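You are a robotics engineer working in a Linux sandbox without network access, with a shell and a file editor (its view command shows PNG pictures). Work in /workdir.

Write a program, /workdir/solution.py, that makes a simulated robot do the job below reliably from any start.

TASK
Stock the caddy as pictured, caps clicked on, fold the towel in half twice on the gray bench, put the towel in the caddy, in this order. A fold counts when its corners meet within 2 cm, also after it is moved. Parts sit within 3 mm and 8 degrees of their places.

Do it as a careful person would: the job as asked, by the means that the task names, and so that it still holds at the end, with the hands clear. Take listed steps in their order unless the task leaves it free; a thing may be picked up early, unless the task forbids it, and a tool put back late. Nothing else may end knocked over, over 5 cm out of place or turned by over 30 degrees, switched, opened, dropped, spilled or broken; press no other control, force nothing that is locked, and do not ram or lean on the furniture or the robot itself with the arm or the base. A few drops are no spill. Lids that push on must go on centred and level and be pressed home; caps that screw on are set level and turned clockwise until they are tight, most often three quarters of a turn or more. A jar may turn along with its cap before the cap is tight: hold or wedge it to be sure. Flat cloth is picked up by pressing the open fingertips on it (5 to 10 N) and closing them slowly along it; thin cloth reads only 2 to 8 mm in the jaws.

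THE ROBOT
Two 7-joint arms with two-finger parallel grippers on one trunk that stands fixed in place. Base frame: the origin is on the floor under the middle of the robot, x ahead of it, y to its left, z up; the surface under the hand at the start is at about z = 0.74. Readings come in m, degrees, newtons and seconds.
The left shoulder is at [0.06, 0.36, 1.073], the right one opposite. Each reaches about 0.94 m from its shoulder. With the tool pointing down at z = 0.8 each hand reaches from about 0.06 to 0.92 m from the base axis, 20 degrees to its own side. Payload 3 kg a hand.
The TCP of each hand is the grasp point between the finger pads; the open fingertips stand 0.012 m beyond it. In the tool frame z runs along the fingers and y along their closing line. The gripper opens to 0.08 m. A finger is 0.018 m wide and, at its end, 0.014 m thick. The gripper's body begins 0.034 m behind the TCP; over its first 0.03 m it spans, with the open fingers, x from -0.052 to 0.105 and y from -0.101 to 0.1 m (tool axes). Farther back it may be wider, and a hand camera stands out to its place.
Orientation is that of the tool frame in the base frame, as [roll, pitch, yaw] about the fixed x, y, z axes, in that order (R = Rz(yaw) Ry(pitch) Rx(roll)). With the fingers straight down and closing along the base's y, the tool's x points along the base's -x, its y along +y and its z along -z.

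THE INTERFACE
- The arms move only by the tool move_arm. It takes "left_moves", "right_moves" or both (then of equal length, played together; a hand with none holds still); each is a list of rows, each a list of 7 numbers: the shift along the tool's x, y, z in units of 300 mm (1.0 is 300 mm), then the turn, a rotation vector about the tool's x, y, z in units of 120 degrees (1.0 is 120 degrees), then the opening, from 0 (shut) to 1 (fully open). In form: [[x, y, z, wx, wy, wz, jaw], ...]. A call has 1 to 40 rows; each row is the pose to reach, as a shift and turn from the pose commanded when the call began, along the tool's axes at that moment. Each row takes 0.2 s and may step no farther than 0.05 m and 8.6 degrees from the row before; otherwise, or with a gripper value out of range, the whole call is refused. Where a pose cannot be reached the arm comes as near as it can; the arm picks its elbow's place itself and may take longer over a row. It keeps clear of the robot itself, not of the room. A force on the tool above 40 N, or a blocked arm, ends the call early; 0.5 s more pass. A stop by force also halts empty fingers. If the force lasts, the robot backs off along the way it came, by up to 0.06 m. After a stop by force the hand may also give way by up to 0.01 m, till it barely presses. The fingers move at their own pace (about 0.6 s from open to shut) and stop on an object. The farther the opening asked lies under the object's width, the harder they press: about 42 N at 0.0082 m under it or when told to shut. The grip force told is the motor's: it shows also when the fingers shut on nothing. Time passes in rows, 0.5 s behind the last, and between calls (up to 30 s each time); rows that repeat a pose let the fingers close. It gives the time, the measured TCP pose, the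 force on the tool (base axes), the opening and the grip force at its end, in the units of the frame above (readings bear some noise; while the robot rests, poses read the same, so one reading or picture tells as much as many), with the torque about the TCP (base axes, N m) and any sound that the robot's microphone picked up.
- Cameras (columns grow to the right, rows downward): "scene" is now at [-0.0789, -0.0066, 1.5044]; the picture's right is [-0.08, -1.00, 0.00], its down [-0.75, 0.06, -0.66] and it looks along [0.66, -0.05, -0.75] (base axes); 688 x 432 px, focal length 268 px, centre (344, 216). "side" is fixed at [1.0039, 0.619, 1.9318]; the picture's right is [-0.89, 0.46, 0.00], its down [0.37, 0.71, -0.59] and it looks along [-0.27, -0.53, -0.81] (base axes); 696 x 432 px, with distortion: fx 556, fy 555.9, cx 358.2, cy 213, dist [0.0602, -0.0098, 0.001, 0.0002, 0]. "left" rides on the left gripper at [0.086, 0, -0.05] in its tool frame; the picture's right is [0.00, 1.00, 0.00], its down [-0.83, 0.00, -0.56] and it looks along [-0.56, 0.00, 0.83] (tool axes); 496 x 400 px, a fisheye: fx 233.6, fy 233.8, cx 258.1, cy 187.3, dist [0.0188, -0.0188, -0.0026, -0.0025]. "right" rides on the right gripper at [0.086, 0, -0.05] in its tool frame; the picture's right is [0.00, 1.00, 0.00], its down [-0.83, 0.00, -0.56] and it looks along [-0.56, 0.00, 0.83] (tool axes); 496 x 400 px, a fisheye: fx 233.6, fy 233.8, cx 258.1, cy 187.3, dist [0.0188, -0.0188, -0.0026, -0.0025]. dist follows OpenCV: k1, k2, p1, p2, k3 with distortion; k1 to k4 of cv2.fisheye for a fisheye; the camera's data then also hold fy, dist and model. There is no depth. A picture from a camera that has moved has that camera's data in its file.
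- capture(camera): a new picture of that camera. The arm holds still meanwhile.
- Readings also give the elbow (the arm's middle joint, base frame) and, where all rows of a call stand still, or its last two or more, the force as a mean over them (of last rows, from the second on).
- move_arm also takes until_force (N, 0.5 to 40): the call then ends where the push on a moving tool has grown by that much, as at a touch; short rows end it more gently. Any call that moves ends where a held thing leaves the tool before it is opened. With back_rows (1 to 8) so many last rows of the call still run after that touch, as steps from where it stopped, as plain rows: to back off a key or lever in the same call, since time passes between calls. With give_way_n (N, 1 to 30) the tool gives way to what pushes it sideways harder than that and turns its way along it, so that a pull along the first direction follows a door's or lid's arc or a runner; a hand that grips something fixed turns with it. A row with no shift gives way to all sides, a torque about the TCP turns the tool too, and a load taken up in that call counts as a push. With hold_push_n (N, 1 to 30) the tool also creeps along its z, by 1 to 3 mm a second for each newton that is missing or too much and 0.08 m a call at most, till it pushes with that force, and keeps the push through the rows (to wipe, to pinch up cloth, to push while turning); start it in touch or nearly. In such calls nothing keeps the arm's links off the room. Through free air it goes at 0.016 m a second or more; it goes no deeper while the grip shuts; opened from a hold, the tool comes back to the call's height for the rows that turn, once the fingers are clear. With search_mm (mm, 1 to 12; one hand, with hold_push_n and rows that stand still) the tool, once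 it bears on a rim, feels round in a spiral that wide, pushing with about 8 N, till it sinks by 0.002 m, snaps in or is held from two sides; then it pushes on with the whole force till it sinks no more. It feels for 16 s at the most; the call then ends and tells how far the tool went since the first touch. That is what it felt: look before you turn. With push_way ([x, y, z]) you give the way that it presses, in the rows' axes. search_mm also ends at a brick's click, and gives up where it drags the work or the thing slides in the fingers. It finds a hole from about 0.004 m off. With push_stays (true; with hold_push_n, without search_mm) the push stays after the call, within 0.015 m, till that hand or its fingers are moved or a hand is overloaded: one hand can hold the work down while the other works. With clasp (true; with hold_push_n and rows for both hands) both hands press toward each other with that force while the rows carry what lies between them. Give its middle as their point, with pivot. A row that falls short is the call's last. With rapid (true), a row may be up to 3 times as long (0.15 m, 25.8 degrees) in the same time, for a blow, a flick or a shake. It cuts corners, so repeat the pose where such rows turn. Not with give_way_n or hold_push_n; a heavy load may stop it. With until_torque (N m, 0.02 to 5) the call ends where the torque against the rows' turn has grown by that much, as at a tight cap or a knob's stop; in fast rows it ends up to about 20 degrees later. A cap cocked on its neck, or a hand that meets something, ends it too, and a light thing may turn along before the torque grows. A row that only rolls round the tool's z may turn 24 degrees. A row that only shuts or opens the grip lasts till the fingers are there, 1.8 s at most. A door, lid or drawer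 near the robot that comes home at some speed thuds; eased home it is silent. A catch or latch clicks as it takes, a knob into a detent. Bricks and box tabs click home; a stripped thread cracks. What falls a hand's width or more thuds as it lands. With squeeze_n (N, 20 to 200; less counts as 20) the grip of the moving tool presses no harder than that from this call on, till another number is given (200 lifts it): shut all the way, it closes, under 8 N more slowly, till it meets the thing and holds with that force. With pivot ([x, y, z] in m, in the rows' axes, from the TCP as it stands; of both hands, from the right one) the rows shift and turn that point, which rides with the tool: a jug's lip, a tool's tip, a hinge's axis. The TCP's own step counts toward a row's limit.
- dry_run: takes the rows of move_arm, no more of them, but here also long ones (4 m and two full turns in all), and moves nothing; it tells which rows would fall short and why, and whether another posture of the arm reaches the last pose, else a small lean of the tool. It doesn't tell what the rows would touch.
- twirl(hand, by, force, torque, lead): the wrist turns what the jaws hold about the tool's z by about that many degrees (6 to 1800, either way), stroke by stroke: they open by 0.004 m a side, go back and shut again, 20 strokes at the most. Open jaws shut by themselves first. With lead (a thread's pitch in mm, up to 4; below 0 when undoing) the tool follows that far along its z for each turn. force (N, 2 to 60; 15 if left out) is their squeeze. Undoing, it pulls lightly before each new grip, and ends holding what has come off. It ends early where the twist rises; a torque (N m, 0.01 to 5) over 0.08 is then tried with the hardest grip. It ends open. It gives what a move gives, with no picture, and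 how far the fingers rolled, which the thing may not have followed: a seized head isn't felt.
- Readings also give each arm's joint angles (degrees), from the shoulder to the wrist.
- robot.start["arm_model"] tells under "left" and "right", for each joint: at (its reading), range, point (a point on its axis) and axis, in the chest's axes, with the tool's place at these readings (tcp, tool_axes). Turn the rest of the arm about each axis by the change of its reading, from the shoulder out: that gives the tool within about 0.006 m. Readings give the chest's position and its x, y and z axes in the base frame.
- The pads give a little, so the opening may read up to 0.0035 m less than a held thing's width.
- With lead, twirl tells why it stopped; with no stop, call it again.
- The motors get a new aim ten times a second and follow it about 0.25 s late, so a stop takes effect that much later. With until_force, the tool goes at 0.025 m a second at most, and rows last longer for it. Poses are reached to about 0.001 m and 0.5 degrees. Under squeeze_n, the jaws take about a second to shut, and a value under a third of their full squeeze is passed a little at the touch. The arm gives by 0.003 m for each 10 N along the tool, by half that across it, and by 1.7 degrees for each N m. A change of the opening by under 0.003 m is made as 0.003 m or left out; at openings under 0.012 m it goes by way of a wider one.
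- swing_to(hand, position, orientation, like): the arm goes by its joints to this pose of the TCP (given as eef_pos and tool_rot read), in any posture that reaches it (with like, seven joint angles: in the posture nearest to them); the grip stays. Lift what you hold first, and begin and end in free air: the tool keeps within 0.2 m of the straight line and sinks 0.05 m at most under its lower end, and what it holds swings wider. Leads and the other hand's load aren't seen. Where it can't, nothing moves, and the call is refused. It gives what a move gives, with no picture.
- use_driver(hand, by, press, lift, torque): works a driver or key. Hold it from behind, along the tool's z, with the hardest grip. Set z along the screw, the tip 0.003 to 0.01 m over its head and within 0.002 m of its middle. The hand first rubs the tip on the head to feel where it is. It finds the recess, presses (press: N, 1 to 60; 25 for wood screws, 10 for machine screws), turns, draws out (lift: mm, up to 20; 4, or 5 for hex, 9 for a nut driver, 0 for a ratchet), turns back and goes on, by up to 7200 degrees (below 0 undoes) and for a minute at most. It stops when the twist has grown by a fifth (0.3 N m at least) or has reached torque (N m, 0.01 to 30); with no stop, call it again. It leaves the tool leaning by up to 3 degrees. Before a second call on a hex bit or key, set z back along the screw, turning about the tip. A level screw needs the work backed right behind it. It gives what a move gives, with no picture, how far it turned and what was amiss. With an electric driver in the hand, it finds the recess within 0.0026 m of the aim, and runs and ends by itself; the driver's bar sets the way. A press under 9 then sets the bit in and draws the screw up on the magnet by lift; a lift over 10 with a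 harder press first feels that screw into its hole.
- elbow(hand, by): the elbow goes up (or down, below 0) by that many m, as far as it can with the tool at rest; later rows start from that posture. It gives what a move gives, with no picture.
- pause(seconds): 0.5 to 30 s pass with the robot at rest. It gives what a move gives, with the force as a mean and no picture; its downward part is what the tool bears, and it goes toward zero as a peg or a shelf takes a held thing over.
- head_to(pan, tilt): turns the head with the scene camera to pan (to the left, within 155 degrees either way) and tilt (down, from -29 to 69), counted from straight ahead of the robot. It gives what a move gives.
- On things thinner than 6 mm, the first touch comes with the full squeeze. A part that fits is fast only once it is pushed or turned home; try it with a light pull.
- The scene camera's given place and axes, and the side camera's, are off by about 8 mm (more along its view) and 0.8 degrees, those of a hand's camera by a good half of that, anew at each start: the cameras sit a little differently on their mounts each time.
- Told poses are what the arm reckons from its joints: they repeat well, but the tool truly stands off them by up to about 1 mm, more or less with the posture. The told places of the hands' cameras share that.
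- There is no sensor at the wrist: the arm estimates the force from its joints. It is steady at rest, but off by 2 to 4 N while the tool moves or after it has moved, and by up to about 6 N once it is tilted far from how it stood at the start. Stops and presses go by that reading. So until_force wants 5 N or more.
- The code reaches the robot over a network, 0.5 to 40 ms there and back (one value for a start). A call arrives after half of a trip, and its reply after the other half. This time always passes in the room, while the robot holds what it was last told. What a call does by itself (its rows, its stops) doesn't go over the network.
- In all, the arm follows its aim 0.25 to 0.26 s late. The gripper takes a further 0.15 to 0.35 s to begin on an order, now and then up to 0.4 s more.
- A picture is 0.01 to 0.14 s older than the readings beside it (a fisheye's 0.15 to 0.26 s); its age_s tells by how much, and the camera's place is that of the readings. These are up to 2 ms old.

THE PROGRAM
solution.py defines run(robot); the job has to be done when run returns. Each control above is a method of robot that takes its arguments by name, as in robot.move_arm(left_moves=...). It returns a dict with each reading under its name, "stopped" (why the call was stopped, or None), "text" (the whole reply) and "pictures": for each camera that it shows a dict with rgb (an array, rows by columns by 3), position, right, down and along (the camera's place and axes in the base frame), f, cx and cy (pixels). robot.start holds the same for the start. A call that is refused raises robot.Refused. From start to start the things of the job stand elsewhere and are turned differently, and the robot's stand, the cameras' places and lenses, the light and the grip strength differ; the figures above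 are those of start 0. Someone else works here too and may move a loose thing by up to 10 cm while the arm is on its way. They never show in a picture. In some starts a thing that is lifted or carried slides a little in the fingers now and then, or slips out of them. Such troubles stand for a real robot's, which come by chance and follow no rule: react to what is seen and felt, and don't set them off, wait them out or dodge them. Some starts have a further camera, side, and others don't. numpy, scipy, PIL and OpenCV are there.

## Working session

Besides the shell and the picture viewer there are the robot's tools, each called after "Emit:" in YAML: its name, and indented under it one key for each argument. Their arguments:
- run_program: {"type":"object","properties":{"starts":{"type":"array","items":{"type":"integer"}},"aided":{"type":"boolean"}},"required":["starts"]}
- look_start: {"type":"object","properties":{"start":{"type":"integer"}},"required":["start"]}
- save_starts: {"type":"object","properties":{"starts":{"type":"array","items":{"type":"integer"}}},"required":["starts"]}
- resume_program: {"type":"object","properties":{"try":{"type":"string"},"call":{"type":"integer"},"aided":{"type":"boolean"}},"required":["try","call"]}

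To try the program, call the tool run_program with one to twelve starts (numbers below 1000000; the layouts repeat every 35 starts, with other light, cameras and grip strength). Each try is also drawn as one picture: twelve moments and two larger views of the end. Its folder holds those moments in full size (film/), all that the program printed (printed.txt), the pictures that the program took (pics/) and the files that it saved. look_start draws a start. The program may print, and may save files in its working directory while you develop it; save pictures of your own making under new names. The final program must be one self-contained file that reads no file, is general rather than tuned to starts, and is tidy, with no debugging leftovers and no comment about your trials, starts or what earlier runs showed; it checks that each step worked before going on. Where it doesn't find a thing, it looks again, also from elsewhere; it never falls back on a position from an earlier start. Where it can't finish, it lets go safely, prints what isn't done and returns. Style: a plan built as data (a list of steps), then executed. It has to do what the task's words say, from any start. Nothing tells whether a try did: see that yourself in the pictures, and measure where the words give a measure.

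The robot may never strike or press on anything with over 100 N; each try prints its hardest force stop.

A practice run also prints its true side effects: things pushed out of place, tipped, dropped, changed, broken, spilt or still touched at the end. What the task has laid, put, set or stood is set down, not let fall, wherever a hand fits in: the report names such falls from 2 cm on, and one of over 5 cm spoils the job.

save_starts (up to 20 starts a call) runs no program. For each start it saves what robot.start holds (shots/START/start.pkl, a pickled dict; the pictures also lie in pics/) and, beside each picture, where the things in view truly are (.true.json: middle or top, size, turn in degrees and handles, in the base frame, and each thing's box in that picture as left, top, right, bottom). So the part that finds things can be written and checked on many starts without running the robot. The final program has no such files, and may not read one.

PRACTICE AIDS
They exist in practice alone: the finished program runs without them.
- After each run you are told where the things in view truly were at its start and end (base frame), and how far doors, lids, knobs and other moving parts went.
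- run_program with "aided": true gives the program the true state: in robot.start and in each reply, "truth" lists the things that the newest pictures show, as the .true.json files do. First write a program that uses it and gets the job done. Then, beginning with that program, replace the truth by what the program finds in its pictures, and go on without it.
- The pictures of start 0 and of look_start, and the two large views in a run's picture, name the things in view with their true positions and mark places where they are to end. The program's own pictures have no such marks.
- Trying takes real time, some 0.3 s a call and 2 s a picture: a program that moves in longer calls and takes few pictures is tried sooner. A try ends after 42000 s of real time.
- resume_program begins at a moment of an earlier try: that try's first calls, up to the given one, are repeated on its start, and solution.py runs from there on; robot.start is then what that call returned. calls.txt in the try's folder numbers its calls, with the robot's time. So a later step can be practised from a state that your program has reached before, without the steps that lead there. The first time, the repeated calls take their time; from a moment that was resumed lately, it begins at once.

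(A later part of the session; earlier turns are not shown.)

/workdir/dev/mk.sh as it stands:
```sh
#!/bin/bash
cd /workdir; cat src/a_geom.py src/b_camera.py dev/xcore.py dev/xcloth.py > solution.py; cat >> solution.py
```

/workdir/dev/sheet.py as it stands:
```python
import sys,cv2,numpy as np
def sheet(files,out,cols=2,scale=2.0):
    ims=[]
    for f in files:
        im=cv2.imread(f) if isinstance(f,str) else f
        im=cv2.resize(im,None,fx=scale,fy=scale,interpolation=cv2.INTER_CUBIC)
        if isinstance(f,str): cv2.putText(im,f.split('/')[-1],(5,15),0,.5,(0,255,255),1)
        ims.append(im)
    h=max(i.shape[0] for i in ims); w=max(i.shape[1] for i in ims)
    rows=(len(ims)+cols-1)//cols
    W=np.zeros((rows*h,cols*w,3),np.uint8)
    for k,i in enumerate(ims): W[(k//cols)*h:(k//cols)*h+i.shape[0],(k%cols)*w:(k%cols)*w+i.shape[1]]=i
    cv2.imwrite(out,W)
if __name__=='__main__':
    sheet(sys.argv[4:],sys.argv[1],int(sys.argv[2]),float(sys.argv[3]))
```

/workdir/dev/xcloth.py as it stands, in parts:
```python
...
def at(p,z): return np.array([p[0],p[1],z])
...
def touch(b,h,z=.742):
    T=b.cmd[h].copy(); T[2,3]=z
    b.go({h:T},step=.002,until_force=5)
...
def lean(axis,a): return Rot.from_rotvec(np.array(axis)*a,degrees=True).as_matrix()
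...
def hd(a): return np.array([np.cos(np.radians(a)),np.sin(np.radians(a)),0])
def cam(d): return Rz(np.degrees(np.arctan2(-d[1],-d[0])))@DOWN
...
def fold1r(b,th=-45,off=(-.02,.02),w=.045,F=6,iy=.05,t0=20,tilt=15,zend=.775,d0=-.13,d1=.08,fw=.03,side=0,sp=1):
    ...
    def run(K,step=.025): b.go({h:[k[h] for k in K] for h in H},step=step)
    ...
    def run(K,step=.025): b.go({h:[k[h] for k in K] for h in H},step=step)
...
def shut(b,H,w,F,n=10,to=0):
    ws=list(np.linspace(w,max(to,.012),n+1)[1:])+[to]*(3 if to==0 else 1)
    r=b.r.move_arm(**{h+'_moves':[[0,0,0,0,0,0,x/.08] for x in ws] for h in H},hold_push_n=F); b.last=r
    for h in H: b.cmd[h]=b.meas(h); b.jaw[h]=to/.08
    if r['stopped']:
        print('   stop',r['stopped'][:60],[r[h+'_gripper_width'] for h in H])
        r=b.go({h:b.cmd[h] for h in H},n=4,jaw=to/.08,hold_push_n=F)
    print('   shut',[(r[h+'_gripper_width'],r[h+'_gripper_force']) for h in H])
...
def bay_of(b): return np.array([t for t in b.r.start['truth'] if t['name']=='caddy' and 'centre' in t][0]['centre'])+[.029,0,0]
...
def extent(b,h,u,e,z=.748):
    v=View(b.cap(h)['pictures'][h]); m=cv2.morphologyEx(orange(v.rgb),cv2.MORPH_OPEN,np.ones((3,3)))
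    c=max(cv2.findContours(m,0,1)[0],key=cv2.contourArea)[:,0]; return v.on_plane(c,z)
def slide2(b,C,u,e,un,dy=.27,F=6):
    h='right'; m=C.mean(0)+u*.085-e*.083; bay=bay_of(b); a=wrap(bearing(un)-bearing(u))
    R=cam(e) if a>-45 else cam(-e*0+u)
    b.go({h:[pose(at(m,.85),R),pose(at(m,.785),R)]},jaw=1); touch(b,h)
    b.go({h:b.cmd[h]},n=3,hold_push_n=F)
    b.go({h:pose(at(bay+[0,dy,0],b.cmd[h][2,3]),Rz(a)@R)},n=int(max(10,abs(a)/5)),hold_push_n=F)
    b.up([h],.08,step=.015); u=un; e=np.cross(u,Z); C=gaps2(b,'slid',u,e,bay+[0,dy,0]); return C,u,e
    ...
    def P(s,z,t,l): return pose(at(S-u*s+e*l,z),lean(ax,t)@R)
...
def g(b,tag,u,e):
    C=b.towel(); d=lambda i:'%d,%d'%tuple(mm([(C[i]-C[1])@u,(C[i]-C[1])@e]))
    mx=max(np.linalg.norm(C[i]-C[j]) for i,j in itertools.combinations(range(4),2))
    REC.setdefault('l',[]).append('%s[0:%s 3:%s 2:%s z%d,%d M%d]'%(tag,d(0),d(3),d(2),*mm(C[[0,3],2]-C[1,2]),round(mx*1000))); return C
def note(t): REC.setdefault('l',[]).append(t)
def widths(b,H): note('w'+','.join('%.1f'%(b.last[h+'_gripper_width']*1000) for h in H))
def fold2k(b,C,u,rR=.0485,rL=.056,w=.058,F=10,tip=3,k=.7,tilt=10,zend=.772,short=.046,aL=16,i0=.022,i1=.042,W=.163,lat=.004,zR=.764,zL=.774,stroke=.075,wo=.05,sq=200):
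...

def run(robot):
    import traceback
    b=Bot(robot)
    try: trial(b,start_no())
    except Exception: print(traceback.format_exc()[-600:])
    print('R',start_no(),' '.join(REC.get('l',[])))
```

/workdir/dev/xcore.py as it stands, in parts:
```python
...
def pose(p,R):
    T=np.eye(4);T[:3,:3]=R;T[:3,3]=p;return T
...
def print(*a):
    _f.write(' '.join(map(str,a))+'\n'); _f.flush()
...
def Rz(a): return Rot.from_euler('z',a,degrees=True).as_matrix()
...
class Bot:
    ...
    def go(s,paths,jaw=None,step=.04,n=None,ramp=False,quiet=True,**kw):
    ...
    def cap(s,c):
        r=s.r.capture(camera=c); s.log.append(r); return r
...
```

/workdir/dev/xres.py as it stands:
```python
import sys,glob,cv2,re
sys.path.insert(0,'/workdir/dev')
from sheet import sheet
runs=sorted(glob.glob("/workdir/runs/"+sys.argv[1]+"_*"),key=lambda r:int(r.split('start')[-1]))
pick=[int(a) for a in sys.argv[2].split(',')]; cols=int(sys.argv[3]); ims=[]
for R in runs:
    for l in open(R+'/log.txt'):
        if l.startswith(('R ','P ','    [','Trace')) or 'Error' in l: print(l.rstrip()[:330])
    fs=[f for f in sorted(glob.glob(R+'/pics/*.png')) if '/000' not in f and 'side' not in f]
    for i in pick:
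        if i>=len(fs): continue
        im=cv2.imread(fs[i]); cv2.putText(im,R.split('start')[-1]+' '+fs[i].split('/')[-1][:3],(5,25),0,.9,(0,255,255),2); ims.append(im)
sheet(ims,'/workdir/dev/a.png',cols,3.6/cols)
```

Emit:
run_program:
  starts: [56,91,126,161,196,231]
  aided: true

```text
start 56: the program ran to its end; ended at 122 s after 61 calls; force stops 0; side effects: none; picture: runs/036_start56/film.png
truly, at the start (base frame, m): polish bottle middle [0.456, 0.285, 0.795], turned -171.0 degrees; cleaner bottle middle [0.526, 0.227, 0.795], turned -155.0 degrees; red buffing block middle [0.635, 0.286, 0.752], turned 112.0 degrees; blue buffing block middle [0.41, 0.26, 0.782], turned 111.0 degrees; black bottle cap middle [0.555, 0.343, 0.76], turned 122.0 degrees; black bottle cap middle [0.38, 0.314, 0.76], turned 120.0 degrees; towel middle [0.517, -0.071, 0.741], its own corners [[0.343, 0.109, 0.741], [0.342, -0.233, 0.741], [0.683, -0.243, 0.741], [0.684, 0.1, 0.741]], 100% lying open; gray bench top [0.697, -0.07, 0.74], turned 90.0 degrees; caddy top [0.531, -0.4, 0.746], turned -90.0 degrees; care goods board middle [0.472, 0.258, 0.746], turned -81.0 degrees; caddy middle [0.502, -0.4, 0.752], turned -90.0 degrees; towel tub middle [0.767, 0.415, 0.77], turned -107.0 degrees; care kit leaflet middle [0.855, -0.105, 0.873], turned -97.0 degrees
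truly, at the end (base frame, m): polish bottle middle [0.456, 0.285, 0.795], turned -171.0 degrees; cleaner bottle middle [0.526, 0.227, 0.795], turned -155.0 degrees; red buffing block middle [0.635, 0.286, 0.752], turned 112.0 degrees; blue buffing block middle [0.41, 0.26, 0.782], turned 111.0 degrees; black bottle cap middle [0.555, 0.343, 0.76], turned 122.0 degrees; black bottle cap middle [0.38, 0.314, 0.76], turned 120.0 degrees; towel middle [0.561, -0.404, 0.758], its own corners [[0.619, -0.513, 0.759], [0.522, -0.265, 0.742], [0.579, -0.513, 0.747], [0.589, -0.513, 0.748]], 28% lying open; gray bench top [0.697, -0.07, 0.74], turned 90.0 degrees; caddy top [0.531, -0.4, 0.746], turned -90.0 degrees; caddy middle [0.502, -0.4, 0.752], turned -90.0 degrees; care goods board middle [0.472, 0.258, 0.746], turned -81.0 degrees; towel tub middle [0.767, 0.415, 0.77], turned -107.0 degrees; care kit leaflet middle [0.855, -0.105, 0.873], turned -97.0 degrees

start 91: the program ran to its end; ended at 119 s after 61 calls; force stops 0; side effects: none; picture: runs/036_start91/film.png
truly, at the start (base frame, m): polish bottle middle [0.456, 0.285, 0.795], turned -171.0 degrees; cleaner bottle middle [0.526, 0.227, 0.795], turned -155.0 degrees; red buffing block middle [0.635, 0.286, 0.752], turned 112.0 degrees; blue buffing block middle [0.41, 0.26, 0.782], turned 111.0 degrees; black bottle cap middle [0.555, 0.343, 0.76], turned 122.0 degrees; black bottle cap middle [0.38, 0.314, 0.76], turned 120.0 degrees; towel middle [0.517, -0.071, 0.741], its own corners [[0.343, 0.109, 0.741], [0.342, -0.233, 0.741], [0.683, -0.243, 0.741], [0.684, 0.1, 0.741]], 100% lying open; gray bench top [0.697, -0.07, 0.74], turned 90.0 degrees; caddy top [0.531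, -0.4, 0.746], turned -90.0 degrees; care goods board middle [0.472, 0.258, 0.746], turned -81.0 degrees; caddy middle [0.502, -0.4, 0.752], turned -90.0 degrees; towel tub middle [0.767, 0.415, 0.77], turned -107.0 degrees; care kit leaflet middle [0.855, -0.105, 0.873], turned -97.0 degrees
truly, at the end (base frame, m): polish bottle middle [0.456, 0.285, 0.795], turned -171.0 degrees; cleaner bottle middle [0.526, 0.227, 0.795], turned -155.0 degrees; red buffing block middle [0.635, 0.286, 0.752], turned 112.0 degrees; blue buffing block middle [0.41, 0.26, 0.782], turned 111.0 degrees; black bottle cap middle [0.555, 0.343, 0.76], turned 122.0 degrees; black bottle cap middle [0.38, 0.314, 0.76], turned 120.0 degrees; towel middle [0.525, -0.394, 0.754], its own corners [[0.449, -0.314, 0.754], [0.455, -0.305, 0.747], [0.462, -0.301, 0.748], [0.459, -0.307, 0.751]], 24% lying open; gray bench top [0.697, -0.07, 0.74], turned 90.0 degrees; caddy top [0.531, -0.4, 0.746], turned -90.0 degrees; caddy middle [0.502, -0.4, 0.752], turned -90.0 degrees; care goods board middle [0.472, 0.258, 0.746], turned -81.0 degrees; towel tub middle [0.767, 0.415, 0.77], turned -107.0 degrees; care kit leaflet middle [0.855, -0.105, 0.873], turned -97.0 degrees

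start 126: the program ran to its end; ended at 114 s after 61 calls; force stops 0; side effects: none; picture: runs/036_start126/film.png
truly, at the start (base frame, m): polish bottle middle [0.456, 0.285, 0.795], turned -171.0 degrees; cleaner bottle middle [0.526, 0.227, 0.795], turned -155.0 degrees; red buffing block middle [0.635, 0.286, 0.752], turned 112.0 degrees; blue buffing block middle [0.41, 0.26, 0.782], turned 111.0 degrees; black bottle cap middle [0.555, 0.343, 0.76], turned 122.0 degrees; black bottle cap middle [0.38, 0.314, 0.76], turned 120.0 degrees; towel middle [0.517, -0.071, 0.741], its own corners [[0.343, 0.109, 0.741], [0.342, -0.233, 0.741], [0.683, -0.243, 0.741], [0.684, 0.1, 0.741]], 100% lying open; gray bench top [0.697, -0.07, 0.74], turned 90.0 degrees; caddy top [0.531, -0.4, 0.746], turned -90.0 degrees; care goods board middle [0.472, 0.258, 0.746], turned -81.0 degrees; caddy middle [0.502, -0.4, 0.752], turned -90.0 degrees; towel tub middle [0.767, 0.415, 0.77], turned -107.0 degrees; care kit leaflet middle [0.855, -0.105, 0.873], turned -97.0 degrees
truly, at the end (base frame, m): polish bottle middle [0.456, 0.285, 0.795], turned -171.0 degrees; cleaner bottle middle [0.526, 0.227, 0.795], turned -155.0 degrees; red buffing block middle [0.635, 0.286, 0.752], turned 112.0 degrees; blue buffing block middle [0.41, 0.26, 0.782], turned 111.0 degrees; black bottle cap middle [0.555, 0.343, 0.76], turned 122.0 degrees; black bottle cap middle [0.38, 0.314, 0.76], turned 120.0 degrees; towel middle [0.503, -0.349, 0.754], its own corners [[0.593, -0.496, 0.757], [0.502, -0.277, 0.741], [0.498, -0.279, 0.743], [0.586, -0.499, 0.747]], 41% lying open; gray bench top [0.697, -0.07, 0.74], turned 90.0 degrees; caddy top [0.531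, -0.4, 0.746], turned -90.0 degrees; caddy middle [0.502, -0.4, 0.752], turned -90.0 degrees; care goods board middle [0.472, 0.258, 0.746], turned -81.0 degrees; towel tub middle [0.767, 0.415, 0.77], turned -107.0 degrees; care kit leaflet middle [0.855, -0.105, 0.873], turned -97.0 degrees

start 161: the program ran to its end; ended at 121 s after 61 calls; force stops 0; side effects: none; picture: runs/036_start161/film.png
truly, at the start (base frame, m): polish bottle middle [0.456, 0.285, 0.795], turned -171.0 degrees; cleaner bottle middle [0.526, 0.227, 0.795], turned -155.0 degrees; red buffing block middle [0.635, 0.286, 0.752], turned 112.0 degrees; blue buffing block middle [0.41, 0.26, 0.782], turned 111.0 degrees; black bottle cap middle [0.555, 0.343, 0.76], turned 122.0 degrees; black bottle cap middle [0.38, 0.314, 0.76], turned 120.0 degrees; towel middle [0.517, -0.071, 0.741], its own corners [[0.343, 0.109, 0.741], [0.342, -0.233, 0.741], [0.683, -0.243, 0.741], [0.684, 0.1, 0.741]], 100% lying open; gray bench top [0.697, -0.07, 0.74], turned 90.0 degrees; caddy top [0.531, -0.4, 0.746], turned -90.0 degrees; care goods board middle [0.472, 0.258, 0.746], turned -81.0 degrees; caddy middle [0.502, -0.4, 0.752], turned -90.0 degrees; towel tub middle [0.767, 0.415, 0.77], turned -107.0 degrees; care kit leaflet middle [0.855, -0.105, 0.873], turned -97.0 degrees
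truly, at the end (base frame, m): polish bottle middle [0.456, 0.285, 0.795], turned -171.0 degrees; cleaner bottle middle [0.526, 0.227, 0.795], turned -155.0 degrees; red buffing block middle [0.635, 0.286, 0.752], turned 112.0 degrees; blue buffing block middle [0.41, 0.26, 0.782], turned 111.0 degrees; black bottle cap middle [0.555, 0.343, 0.76], turned 122.0 degrees; black bottle cap middle [0.38, 0.314, 0.76], turned 120.0 degrees; towel middle [0.529, -0.393, 0.752], its own corners [[0.431, -0.337, 0.755], [0.444, -0.326, 0.747], [0.441, -0.316, 0.748], [0.439, -0.321, 0.753]], 26% lying open; gray bench top [0.697, -0.07, 0.74], turned 90.0 degrees; caddy top [0.531, -0.4, 0.746], turned -90.0 degrees; caddy middle [0.502, -0.4, 0.752], turned -90.0 degrees; care goods board middle [0.472, 0.258, 0.746], turned -81.0 degrees; towel tub middle [0.767, 0.415, 0.77], turned -107.0 degrees; care kit leaflet middle [0.855, -0.105, 0.873], turned -97.0 degrees

start 196: the program ran to its end; ended at 114 s after 61 calls; force stops 0; side effects: none; picture: runs/036_start196/film.png
truly, at the start (base frame, m): polish bottle middle [0.456, 0.285, 0.795], turned -171.0 degrees; cleaner bottle middle [0.526, 0.227, 0.795], turned -155.0 degrees; red buffing block middle [0.635, 0.286, 0.752], turned 112.0 degrees; blue buffing block middle [0.41, 0.26, 0.782], turned 111.0 degrees; black bottle cap middle [0.555, 0.343, 0.76], turned 122.0 degrees; black bottle cap middle [0.38, 0.314, 0.76], turned 120.0 degrees; towel middle [0.517, -0.071, 0.741], its own corners [[0.343, 0.109, 0.741], [0.342, -0.233, 0.741], [0.683, -0.243, 0.741], [0.684, 0.1, 0.741]], 100% lying open; gray bench top [0.697, -0.07, 0.74], turned 90.0 degrees; caddy top [0.531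, -0.4, 0.746], turned -90.0 degrees; care goods board middle [0.472, 0.258, 0.746], turned -81.0 degrees; caddy middle [0.502, -0.4, 0.752], turned -90.0 degrees; towel tub middle [0.767, 0.415, 0.77], turned -107.0 degrees; care kit leaflet middle [0.855, -0.105, 0.873], turned -97.0 degrees
truly, at the end (base frame, m): polish bottle middle [0.456, 0.285, 0.795], turned -171.0 degrees; cleaner bottle middle [0.526, 0.227, 0.795], turned -155.0 degrees; red buffing block middle [0.635, 0.286, 0.752], turned 112.0 degrees; blue buffing block middle [0.41, 0.26, 0.782], turned 111.0 degrees; black bottle cap middle [0.555, 0.343, 0.76], turned 122.0 degrees; black bottle cap middle [0.38, 0.314, 0.76], turned 120.0 degrees; towel middle [0.545, -0.414, 0.762], its own corners [[0.646, -0.498, 0.748], [0.533, -0.419, 0.747], [0.641, -0.5, 0.747], [0.641, -0.498, 0.75]], 24% lying open; gray bench top [0.697, -0.07, 0.74], turned 90.0 degrees; caddy top [0.531, -0.4, 0.746], turned -90.0 degrees; caddy middle [0.502, -0.4, 0.752], turned -90.0 degrees; care goods board middle [0.472, 0.258, 0.746], turned -81.0 degrees; towel tub middle [0.767, 0.415, 0.77], turned -107.0 degrees; care kit leaflet middle [0.855, -0.105, 0.873], turned -97.0 degrees

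start 231: the program ran to its end; ended at 121 s after 61 calls; force stops 0; side effects: none; picture: runs/036_start231/film.png
truly, at the start (base frame, m): polish bottle middle [0.456, 0.285, 0.795], turned -171.0 degrees; cleaner bottle middle [0.526, 0.227, 0.795], turned -155.0 degrees; red buffing block middle [0.635, 0.286, 0.752], turned 112.0 degrees; blue buffing block middle [0.41, 0.26, 0.782], turned 111.0 degrees; black bottle cap middle [0.555, 0.343, 0.76], turned 122.0 degrees; black bottle cap middle [0.38, 0.314, 0.76], turned 120.0 degrees; towel middle [0.517, -0.07, 0.741], its own corners [[0.343, 0.109, 0.741], [0.342, -0.233, 0.741], [0.683, -0.243, 0.741], [0.684, 0.101, 0.741]], 100% lying open; gray bench top [0.697, -0.07, 0.74], turned 90.0 degrees; caddy top [0.531, -0.4, 0.746], turned -90.0 degrees; care goods board middle [0.472, 0.258, 0.746], turned -81.0 degrees; caddy middle [0.502, -0.4, 0.752], turned -90.0 degrees; towel tub middle [0.767, 0.416, 0.77], turned -107.0 degrees; care kit leaflet middle [0.855, -0.105, 0.873], turned -97.0 degrees
truly, at the end (base frame, m): polish bottle middle [0.456, 0.285, 0.795], turned -171.0 degrees; cleaner bottle middle [0.526, 0.227, 0.795], turned -155.0 degrees; red buffing block middle [0.635, 0.286, 0.752], turned 112.0 degrees; blue buffing block middle [0.41, 0.26, 0.782], turned 111.0 degrees; black bottle cap middle [0.555, 0.343, 0.76], turned 122.0 degrees; black bottle cap middle [0.38, 0.314, 0.76], turned 120.0 degrees; towel middle [0.524, -0.393, 0.755], its own corners [[0.435, -0.328, 0.755], [0.448, -0.314, 0.747], [0.451, -0.309, 0.748], [0.45, -0.313, 0.75]], 23% lying open; gray bench top [0.697, -0.07, 0.74], turned 90.0 degrees; caddy top [0.531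, -0.4, 0.746], turned -90.0 degrees; caddy middle [0.502, -0.4, 0.752], turned -90.0 degrees; care goods board middle [0.472, 0.258, 0.746], turned -81.0 degrees; towel tub middle [0.767, 0.416, 0.77], turned -107.0 degrees; care kit leaflet middle [0.855, -0.105, 0.873], turned -97.0 degrees
```

```bash
cd /workdir; python dev/xres.py 036 2,3,4,5,6,7 6
```

```text
P 56 {}
R 56 w11.1,3.6 held[0:53,7 3:42,1 2:-9,3 z15,48 M69] open[0:5,7 3:-4,3 2:-9,3 z13,5 M18] flap[0:4,8 3:-5,2 2:-9,3 z11,4 M16] slid[0:4,8 3:-5,4 2:-9,4 z10,4 M16] err[-6, 34] z14 grip[0:4,1 3:-1,-6 2:-1,6 z32,30 M32] w4.1 in[0:-138,146 3:-144,143 2:-139,151 z49,49 M209] rel[0:-144,146 3:-148,141 2:-136,146 z14,15 M206] END[0:-107,
P 91 {'closed': True}
R 91 w4.7,3.2 held[0:48,3 3:42,-7 2:-9,0 z17,49 M71] open[0:2,1 3:-8,-3 2:-9,0 z14,5 M17] flap[0:1,1 3:-8,-3 2:-10,1 z10,4 M13] slid[0:1,1 3:-7,-3 2:-10,0 z10,4 M14] err[9, -6] z16 grip[0:3,0 3:-5,-4 2:-9,-1 z8,4 M14] w4.7 in[0:13,-10 3:1,-11 2:-6,-8 z9,4 M21] rel[0:9,-6 3:1,-9 2:-6,-8 z9,4 M18] END[0:11,-2 3:-1,-4 2:-8,-2 z7,4 
P 126 {'d': 0.02}
R 126 w4.2,3.5 held[0:61,11 3:49,4 2:-9,3 z15,48 M74] open[0:10,11 3:-9,2 2:-9,3 z16,4 M24] flap[0:6,12 3:-9,2 2:-9,4 z13,4 M21] slid[0:2,13 3:-9,-1 2:-9,1 z12,4 M20] err[0, 0] z17 grip[0:16,14 3:17,18 2:-8,0 z34,2 M43] w3.5 in[0:-64,217 3:-59,214 2:-6,-1 z48,17 M231] rel[0:-62,242 3:-69,240 2:-6,-1 z15,6 M250] END[0:-91,219 3:-
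P 161 {'closed': True, 'd': 0.018}
R 161 w3.1,3.4 held[0:40,5 3:36,-9 2:-10,4 z16,50 M69] open[0:2,7 3:-10,5 2:-9,4 z14,6 M16] flap[0:1,7 3:-10,5 2:-9,4 z10,6 M13] slid[0:1,6 3:-9,5 2:-8,4 z9,6 M12] err[-4, -10] z16 grip[0:5,12 3:-4,8 2:-8,4 z8,6 M16] w5.0 in[0:15,2 3:-1,6 2:-7,6 z9,6 M24] rel[0:14,3 3:-2,5 2:-7,6 z8,6 M23] END[0:17,1 3:0,7 2:-5,9 z8,6 M24]
P 196 {}
R 196 w3.3,4.0 held[0:47,4 3:45,5 2:-10,2 z17,47 M72] open[0:2,5 3:-3,6 2:-10,2 z13,5 M18] flap[0:0,5 3:-3,6 2:-10,2 z11,4 M15] slid[0:1,6 3:-3,7 2:-11,2 z11,4 M16] err[-10, 33] z14 grip[0:2,-1 3:1,1 2:-1,6 z25,12 M25] w4.0 in[0:-50,124 3:-49,122 2:-49,125 z32,20 M137] rel[0:-35,137 3:-42,129 2:-43,129 z7,7 M142] END[0:24,136 3:
P 231 {'closed': True}
R 231 w4.8,3.7 held[0:48,5 3:41,-7 2:-9,0 z18,51 M71] open[0:10,10 3:-8,-1 2:-9,0 z15,3 M26] flap[0:9,8 3:-9,-1 2:-9,-1 z13,3 M24] slid[0:8,7 3:-8,-1 2:-10,0 z13,3 M23] err[-5, -5] z16 grip[0:4,9 3:-7,1 2:-10,0 z10,3 M19] w5.1 in[0:19,1 3:-1,-5 2:-6,-2 z6,5 M26] rel[0:19,2 3:-1,-3 2:-6,-1 z12,3 M27] END[0:19,-1 3:-2,-1 2:-6,1 z8
```

View /workdir/dev/a.png

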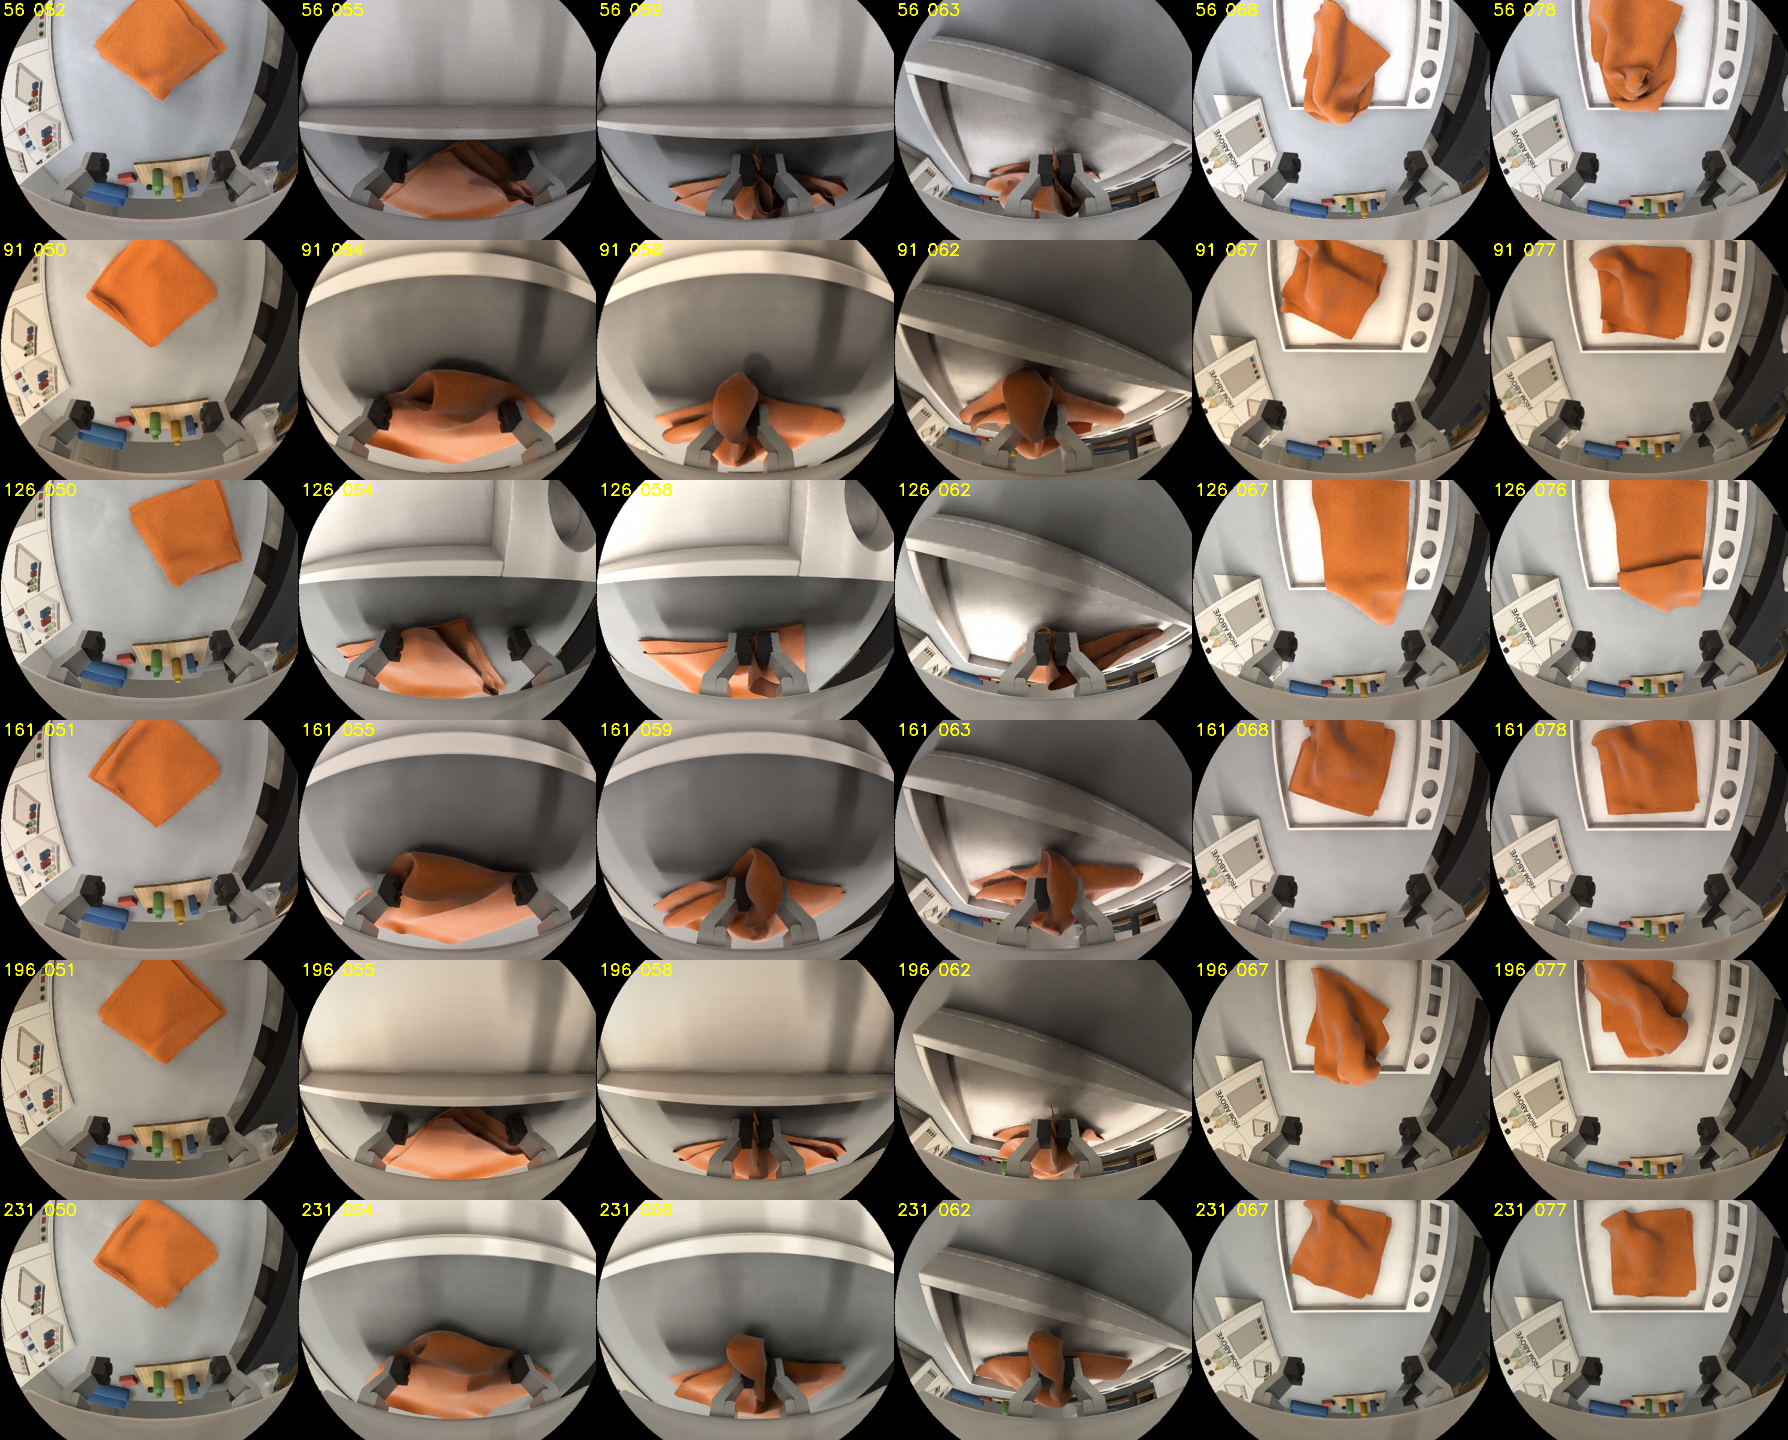

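```bash
cd /workdir; python - <<'E'
s=open('dev/xcloth.py').read()
add='''
def transfer7(b,C,u,e,closed=False,d=.004,dx=0,w=.05,F=8,zc=.795,zend=.772,dy=.24,wo=.06,tilt=15):
    h='right'; bay=bay_of(b); o=np.array([0,-1.,0]); dy=dy+.02*closed
    C,u,e=slide2(b,C,u,e,hd(-135 if closed else -90),dy=dy); g(b,'slid',u,e); m=bay+[0,dy,0]; R=cam(o)
    b.go({h:pose(at(m+o*.02,.95),R)}); P=extent(b,h,u,e,.746); k=P@o
    if closed:
        front=P[k>k.max()-.004].mean(0); back=P[k<k.min()+.004].mean(0); err=back[1]-C[:,1].max()
        tip=front-[0,err,0]; Q=P[abs(k-k.max()+.02)<.004]; tip[0]=(Q[:,0].min()+Q[:,0].max())/2
    else:
        err=P[P[:,0]<C[:,0].mean()+.02,1].max()-C[:,1].max()
        x=C[:,0].mean()+.083+dx; tip=np.array([x,P[abs(P[:,0]-x)<.02,1].min()-err,0])
    note('err%.0f len%.0f'%(err*1000,(tip-C[1])@o*1000)); P=tip-o*d
    b.go({h:[pose(at(P,.84),R),pose(at(P,.785),R)]},jaw=w/.08); touch(b,h); note('z%.0f'%(b.last[h+'_eef_pos'][2]*1000-740)); b.cap(h)
    shut(b,[h],w,F,n=12); g(b,'grip',u,e); b.cap(h)
    p0=b.cmd[h][:3,3].copy(); p2=at([p0[0],bay[1]+.03],0); p3=at([p0[0]+.04*closed,bay[1]-.08],0); a=20*closed
    T=lambda p,z,a,t:pose(at(p,z),Rz(a)@lean(np.cross(Z,o),t)@R)
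    b.go({h:[T(p0+o*.015,zc,0,tilt)]},step=.012); g(b,'up',u,e)
    b.go({h:[T((p0+p2)/2,zc,0,tilt)]},step=.012); g(b,'rim',u,e)
    b.go({h:[T(p2,zc,a/2,tilt),T(p2+(p3-p2)*.6,zc,a,tilt),T(p3,zend,a,tilt)]},step=.012); widths(b,[h]); b.cap(h)
    b.go({h:b.cmd[h]},n=4,jaw=wo/.08)
    b.go({h:[T(p3,.86,a,0),pose(at(bay+o*.02,.95),R)]},step=.015); b.go({h:b.cmd[h]},jaw=1); b.cap(h); C=g(b,'rel',u,e)
'''
s=s.replace('\ndef run(robot):',add+'\ndef run(robot):')
open('dev/xcloth.py','w').write(s)
E
sed -i 's/l.rstrip()\[:330\]/re.sub(r"(held|open|flap)\\[[^]]*\\] ","",l.rstrip())[:400] if len(sys.argv)>4 else l.rstrip()[:400]/' dev/xres.py
dev/mk.sh <<'E'
def trial(b,s):
    k=s//35-1
    p=dict(i0=.024,aL=18)
    q=[dict(),dict(closed=True,d=.008,w=.08,F=5),dict(w=.07,d=.006),dict(dx=-.03)][k%4]
    print('P',s,q)
    C=fold1r(b,th=-70,iy=.035,off=(.01,-.02)); C,u,e=fold2k(b,C,hd(20),**p)
    transfer7(b,C,u,e,**q)
E
```

```text
(no output)
```

Emit:
run_program:
  starts: [56,91,126,161,196,231]
  aided: true

```text
start 56: the program ran to its end; ended at 114 s after 56 calls; force stops 0; side effects: none; picture: runs/037_start56/film.png
truly, at the start (base frame, m): polish bottle middle [0.456, 0.285, 0.795], turned -171.0 degrees; cleaner bottle middle [0.526, 0.227, 0.795], turned -155.0 degrees; red buffing block middle [0.635, 0.286, 0.752], turned 112.0 degrees; blue buffing block middle [0.41, 0.26, 0.782], turned 111.0 degrees; black bottle cap middle [0.555, 0.343, 0.76], turned 122.0 degrees; black bottle cap middle [0.38, 0.314, 0.76], turned 120.0 degrees; towel middle [0.517, -0.071, 0.741], its own corners [[0.343, 0.109, 0.741], [0.342, -0.233, 0.741], [0.683, -0.243, 0.741], [0.684, 0.1, 0.741]], 100% lying open; gray bench top [0.697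, -0.07, 0.74], turned 90.0 degrees; caddy top [0.531, -0.4, 0.746], turned -90.0 degrees; care goods board middle [0.472, 0.258, 0.746], turned -81.0 degrees; caddy middle [0.502, -0.4, 0.752], turned -90.0 degrees; towel tub middle [0.767, 0.415, 0.77], turned -107.0 degrees; care kit leaflet middle [0.855, -0.105, 0.873], turned -97.0 degrees
truly, at the end (base frame, m): polish bottle middle [0.456, 0.285, 0.795], turned -171.0 degrees; cleaner bottle middle [0.526, 0.227, 0.795], turned -155.0 degrees; red buffing block middle [0.635, 0.286, 0.752], turned 112.0 degrees; blue buffing block middle [0.41, 0.26, 0.782], turned 111.0 degrees; black bottle cap middle [0.555, 0.343, 0.76], turned 122.0 degrees; black bottle cap middle [0.38, 0.314, 0.76], turned 120.0 degrees; towel middle [0.531, -0.408, 0.757], its own corners [[0.471, -0.327, 0.757], [0.469, -0.322, 0.747], [0.467, -0.318, 0.749], [0.467, -0.317, 0.752]], 23% lying open; gray bench top [0.697, -0.07, 0.74], turned 90.0 degrees; caddy top [0.531, -0.4, 0.746], turned -90.0 degrees; caddy middle [0.502, -0.4, 0.752], turned -90.0 degrees; care goods board middle [0.472, 0.258, 0.746], turned -81.0 degrees; towel tub middle [0.767, 0.415, 0.77], turned -107.0 degrees; care kit leaflet middle [0.855, -0.105, 0.873], turned -97.0 degrees

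start 91: the program ran to its end; ended at 117 s after 56 calls; force stops 0; side effects: none; picture: runs/037_start91/film.png
truly, at the start (base frame, m): polish bottle middle [0.456, 0.285, 0.795], turned -171.0 degrees; cleaner bottle middle [0.526, 0.227, 0.795], turned -155.0 degrees; red buffing block middle [0.635, 0.286, 0.752], turned 112.0 degrees; blue buffing block middle [0.41, 0.26, 0.782], turned 111.0 degrees; black bottle cap middle [0.555, 0.343, 0.76], turned 122.0 degrees; black bottle cap middle [0.38, 0.314, 0.76], turned 120.0 degrees; towel middle [0.517, -0.071, 0.741], its own corners [[0.343, 0.109, 0.741], [0.342, -0.233, 0.741], [0.683, -0.243, 0.741], [0.684, 0.1, 0.741]], 100% lying open; gray bench top [0.697, -0.07, 0.74], turned 90.0 degrees; caddy top [0.531, -0.4, 0.746], turned -90.0 degrees; care goods board middle [0.472, 0.258, 0.746], turned -81.0 degrees; caddy middle [0.502, -0.4, 0.752], turned -90.0 degrees; towel tub middle [0.767, 0.415, 0.77], turned -107.0 degrees; care kit leaflet middle [0.855, -0.105, 0.873], turned -97.0 degrees
truly, at the end (base frame, m): polish bottle middle [0.456, 0.285, 0.795], turned -171.0 degrees; cleaner bottle middle [0.526, 0.227, 0.795], turned -155.0 degrees; red buffing block middle [0.635, 0.286, 0.752], turned 112.0 degrees; blue buffing block middle [0.41, 0.26, 0.782], turned 111.0 degrees; black bottle cap middle [0.555, 0.343, 0.76], turned 122.0 degrees; black bottle cap middle [0.38, 0.314, 0.76], turned 120.0 degrees; towel middle [0.537, -0.381, 0.752], its own corners [[0.51, -0.282, 0.785], [0.516, -0.279, 0.771], [0.52, -0.278, 0.777], [0.52, -0.279, 0.778]], 26% lying open; gray bench top [0.697, -0.07, 0.74], turned 90.0 degrees; caddy top [0.531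, -0.4, 0.746], turned -90.0 degrees; caddy middle [0.502, -0.4, 0.752], turned -90.0 degrees; care goods board middle [0.472, 0.258, 0.746], turned -81.0 degrees; towel tub middle [0.767, 0.415, 0.77], turned -107.0 degrees; care kit leaflet middle [0.855, -0.105, 0.873], turned -97.0 degrees

start 126: the program ran to its end; ended at 110 s after 56 calls; force stops 1, the hardest at 54 N; side effects: none; picture: runs/037_start126/film.png
truly, at the start (base frame, m): polish bottle middle [0.456, 0.285, 0.795], turned -171.0 degrees; cleaner bottle middle [0.526, 0.227, 0.795], turned -155.0 degrees; red buffing block middle [0.635, 0.286, 0.752], turned 112.0 degrees; blue buffing block middle [0.41, 0.26, 0.782], turned 111.0 degrees; black bottle cap middle [0.555, 0.343, 0.76], turned 122.0 degrees; black bottle cap middle [0.38, 0.314, 0.76], turned 120.0 degrees; towel middle [0.517, -0.071, 0.741], its own corners [[0.343, 0.109, 0.741], [0.342, -0.233, 0.741], [0.683, -0.243, 0.741], [0.684, 0.1, 0.741]], 100% lying open; gray bench top [0.697, -0.07, 0.74], turned 90.0 degrees; caddy top [0.531, -0.4, 0.746], turned -90.0 degrees; care goods board middle [0.472, 0.258, 0.746], turned -81.0 degrees; caddy middle [0.502, -0.4, 0.752], turned -90.0 degrees; towel tub middle [0.767, 0.415, 0.77], turned -107.0 degrees; care kit leaflet middle [0.855, -0.105, 0.873], turned -97.0 degrees
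truly, at the end (base frame, m): polish bottle middle [0.456, 0.285, 0.795], turned -171.0 degrees; cleaner bottle middle [0.526, 0.227, 0.795], turned -155.0 degrees; red buffing block middle [0.635, 0.286, 0.752], turned 112.0 degrees; blue buffing block middle [0.41, 0.26, 0.782], turned 111.0 degrees; black bottle cap middle [0.555, 0.343, 0.76], turned 122.0 degrees; black bottle cap middle [0.38, 0.314, 0.76], turned 120.0 degrees; towel middle [0.53, -0.398, 0.759], its own corners [[0.431, -0.349, 0.749], [0.485, -0.317, 0.747], [0.455, -0.315, 0.747], [0.451, -0.322, 0.749]], 23% lying open; gray bench top [0.697, -0.07, 0.74], turned 90.0 degrees; caddy top [0.531, -0.4, 0.746], turned -90.0 degrees; caddy middle [0.502, -0.4, 0.752], turned -90.0 degrees; care goods board middle [0.472, 0.258, 0.746], turned -81.0 degrees; towel tub middle [0.767, 0.415, 0.77], turned -107.0 degrees; care kit leaflet middle [0.855, -0.105, 0.873], turned -97.0 degrees

start 161: the program ran to its end; ended at 110 s after 56 calls; force stops 0; side effects: none; picture: runs/037_start161/film.png
truly, at the start (base frame, m): polish bottle middle [0.456, 0.285, 0.795], turned -171.0 degrees; cleaner bottle middle [0.526, 0.227, 0.795], turned -155.0 degrees; red buffing block middle [0.635, 0.286, 0.752], turned 112.0 degrees; blue buffing block middle [0.41, 0.26, 0.782], turned 111.0 degrees; black bottle cap middle [0.555, 0.343, 0.76], turned 122.0 degrees; black bottle cap middle [0.38, 0.314, 0.76], turned 120.0 degrees; towel middle [0.517, -0.071, 0.741], its own corners [[0.343, 0.109, 0.741], [0.342, -0.233, 0.741], [0.683, -0.243, 0.741], [0.684, 0.1, 0.741]], 100% lying open; gray bench top [0.697, -0.07, 0.74], turned 90.0 degrees; caddy top [0.531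, -0.4, 0.746], turned -90.0 degrees; care goods board middle [0.472, 0.258, 0.746], turned -81.0 degrees; caddy middle [0.502, -0.4, 0.752], turned -90.0 degrees; towel tub middle [0.767, 0.415, 0.77], turned -107.0 degrees; care kit leaflet middle [0.855, -0.105, 0.873], turned -97.0 degrees
truly, at the end (base frame, m): polish bottle middle [0.456, 0.285, 0.795], turned -171.0 degrees; cleaner bottle middle [0.526, 0.227, 0.795], turned -155.0 degrees; red buffing block middle [0.635, 0.286, 0.752], turned 112.0 degrees; blue buffing block middle [0.41, 0.26, 0.782], turned 111.0 degrees; black bottle cap middle [0.555, 0.343, 0.76], turned 122.0 degrees; black bottle cap middle [0.38, 0.314, 0.76], turned 120.0 degrees; towel middle [0.513, -0.381, 0.752], its own corners [[0.408, -0.365, 0.77], [0.418, -0.328, 0.747], [0.412, -0.324, 0.755], [0.412, -0.339, 0.761]], 28% lying open; gray bench top [0.697, -0.07, 0.74], turned 90.0 degrees; caddy top [0.531, -0.4, 0.746], turned -90.0 degrees; caddy middle [0.502, -0.4, 0.752], turned -90.0 degrees; care goods board middle [0.472, 0.258, 0.746], turned -81.0 degrees; towel tub middle [0.767, 0.415, 0.77], turned -107.0 degrees; care kit leaflet middle [0.855, -0.105, 0.873], turned -97.0 degrees

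start 196: the program ran to its end; ended at 104 s after 56 calls; force stops 0; side effects: none; picture: runs/037_start196/film.png
truly, at the start (base frame, m): polish bottle middle [0.456, 0.285, 0.795], turned -171.0 degrees; cleaner bottle middle [0.526, 0.227, 0.795], turned -155.0 degrees; red buffing block middle [0.635, 0.286, 0.752], turned 112.0 degrees; blue buffing block middle [0.41, 0.26, 0.782], turned 111.0 degrees; black bottle cap middle [0.555, 0.343, 0.76], turned 122.0 degrees; black bottle cap middle [0.38, 0.314, 0.76], turned 120.0 degrees; towel middle [0.517, -0.071, 0.741], its own corners [[0.343, 0.109, 0.741], [0.342, -0.233, 0.741], [0.683, -0.243, 0.741], [0.684, 0.1, 0.741]], 100% lying open; gray bench top [0.697, -0.07, 0.74], turned 90.0 degrees; caddy top [0.531, -0.4, 0.746], turned -90.0 degrees; care goods board middle [0.472, 0.258, 0.746], turned -81.0 degrees; caddy middle [0.502, -0.4, 0.752], turned -90.0 degrees; towel tub middle [0.767, 0.415, 0.77], turned -107.0 degrees; care kit leaflet middle [0.855, -0.105, 0.873], turned -97.0 degrees
truly, at the end (base frame, m): polish bottle middle [0.456, 0.285, 0.795], turned -171.0 degrees; cleaner bottle middle [0.526, 0.227, 0.795], turned -155.0 degrees; red buffing block middle [0.635, 0.286, 0.752], turned 112.0 degrees; blue buffing block middle [0.41, 0.26, 0.782], turned 111.0 degrees; black bottle cap middle [0.555, 0.343, 0.76], turned 122.0 degrees; black bottle cap middle [0.38, 0.314, 0.76], turned 120.0 degrees; towel middle [0.534, -0.392, 0.754], its own corners [[0.443, -0.336, 0.748], [0.469, -0.305, 0.747], [0.468, -0.298, 0.749], [0.467, -0.299, 0.75]], 27% lying open; gray bench top [0.697, -0.07, 0.74], turned 90.0 degrees; caddy top [0.531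, -0.4, 0.746], turned -90.0 degrees; caddy middle [0.502, -0.4, 0.752], turned -90.0 degrees; care goods board middle [0.472, 0.258, 0.746], turned -81.0 degrees; towel tub middle [0.767, 0.415, 0.77], turned -107.0 degrees; care kit leaflet middle [0.855, -0.105, 0.873], turned -97.0 degrees

start 231: the program ran to its end; ended at 116 s after 56 calls; force stops 0; side effects: none; picture: runs/037_start231/film.png
truly, at the start (base frame, m): polish bottle middle [0.456, 0.285, 0.795], turned -171.0 degrees; cleaner bottle middle [0.526, 0.227, 0.795], turned -155.0 degrees; red buffing block middle [0.635, 0.286, 0.752], turned 112.0 degrees; blue buffing block middle [0.41, 0.26, 0.782], turned 111.0 degrees; black bottle cap middle [0.555, 0.343, 0.76], turned 122.0 degrees; black bottle cap middle [0.38, 0.314, 0.76], turned 120.0 degrees; towel middle [0.517, -0.07, 0.741], its own corners [[0.343, 0.109, 0.741], [0.342, -0.233, 0.741], [0.683, -0.243, 0.741], [0.684, 0.101, 0.741]], 100% lying open; gray bench top [0.697, -0.07, 0.74], turned 90.0 degrees; caddy top [0.531, -0.4, 0.746], turned -90.0 degrees; care goods board middle [0.472, 0.258, 0.746], turned -81.0 degrees; caddy middle [0.502, -0.4, 0.752], turned -90.0 degrees; towel tub middle [0.767, 0.416, 0.77], turned -107.0 degrees; care kit leaflet middle [0.855, -0.105, 0.873], turned -97.0 degrees
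truly, at the end (base frame, m): polish bottle middle [0.456, 0.285, 0.795], turned -171.0 degrees; cleaner bottle middle [0.526, 0.227, 0.795], turned -155.0 degrees; red buffing block middle [0.635, 0.286, 0.752], turned 112.0 degrees; blue buffing block middle [0.41, 0.26, 0.782], turned 111.0 degrees; black bottle cap middle [0.555, 0.343, 0.76], turned 122.0 degrees; black bottle cap middle [0.38, 0.314, 0.76], turned 120.0 degrees; towel middle [0.539, -0.393, 0.752], its own corners [[0.501, -0.293, 0.763], [0.509, -0.287, 0.753], [0.512, -0.286, 0.765], [0.509, -0.287, 0.765]], 27% lying open; gray bench top [0.697, -0.07, 0.74], turned 90.0 degrees; caddy top [0.531, -0.4, 0.746], turned -90.0 degrees; caddy middle [0.502, -0.4, 0.752], turned -90.0 degrees; care goods board middle [0.472, 0.258, 0.746], turned -81.0 degrees; towel tub middle [0.767, 0.416, 0.77], turned -107.0 degrees; care kit leaflet middle [0.855, -0.105, 0.873], turned -97.0 degrees
```

```bash
cd /workdir; python dev/xres.py 037 2,3,4,5,6 5 x
```

```text
P 56 {}
R 56 w7.1,3.6 slid[0:-7,8 3:-13,5 2:-8,5 z11,5 M15] err-10 len158 z17 grip[0:-8,-12 3:-12,5 2:-8,5 z7,4 M18] up[0:-4,-15 3:-11,4 2:-7,4 z5,3 M20] rim[0:-5,-15 3:-10,4 2:-7,4 z5,3 M20] w7.8 rel[0:5,-2 3:-5,2 2:-4,2 z10,5 M13]
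P 91 {'closed': True, 'd': 0.008, 'w': 0.08, 'F': 5}
R 91 w3.4,3.8 slid[0:-5,5 3:-12,-1 2:-8,1 z12,3 M14] err4 len221 z13 grip[0:-6,5 3:-13,0 2:-9,2 z12,3 M14] up[0:-6,5 3:-12,-1 2:-8,1 z12,3 M14] rim[0:-6,5 3:-12,-1 2:-8,1 z12,3 M14] w2.2 rel[0:6,2 3:-3,-3 2:-4,-2 z14,7 M16]
P 126 {'w': 0.07, 'd': 0.006}
R 126 w10.5,3.5 slid[0:-1,9 3:-8,5 2:-8,4 z12,3 M15] err-5 len162 z18 grip[0:5,12 3:-6,7 2:-7,4 z12,3 M18] up[0:24,11 3:-5,7 2:-8,4 z11,3 M34] rim[0:25,11 3:-4,7 2:-8,5 z10,3 M34] w3.2 rel[0:32,54 3:5,34 2:-2,30 z2,2 M63]
P 161 {'dx': -0.03}
R 161 w3.4,3.7 slid[0:3,6 3:-4,6 2:-8,4 z10,5 M14] err-4 len168 z17 grip[0:22,20 3:-4,7 2:-8,5 z9,3 M34] up[0:27,20 3:0,8 2:-8,5 z9,3 M39] rim[0:33,18 3:5,9 2:-7,6 z8,3 M42] w3.4 rel[0:37,10 3:11,6 2:-4,6 z23,14 M45]
P 196 {}
R 196 w3.6,3.6 slid[0:-1,3 3:-4,4 2:-9,3 z11,5 M12] err1 len158 z17 grip[0:3,10 3:-4,5 2:-9,4 z10,3 M16] up[0:31,18 3:-4,4 2:-8,2 z9,3 M43] rim[0:33,17 3:-5,5 2:-9,3 z9,3 M45] w1.7 rel[0:31,26 3:-6,2 2:-7,1 z1,3 M45]
P 231 {'closed': True, 'd': 0.008, 'w': 0.08, 'F': 5}
R 231 w3.4,3.7 slid[0:10,8 3:-11,5 2:-9,5 z11,9 M22] err-0 len212 z12 grip[0:8,8 3:-11,5 2:-11,4 z11,8 M22] up[0:9,9 3:-11,5 2:-9,4 z11,8 M22] rim[0:9,9 3:-11,5 2:-9,4 z11,8 M22] w3.7 rel[0:10,1 3:0,0 2:-3,-1 z10,12 M14]
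```

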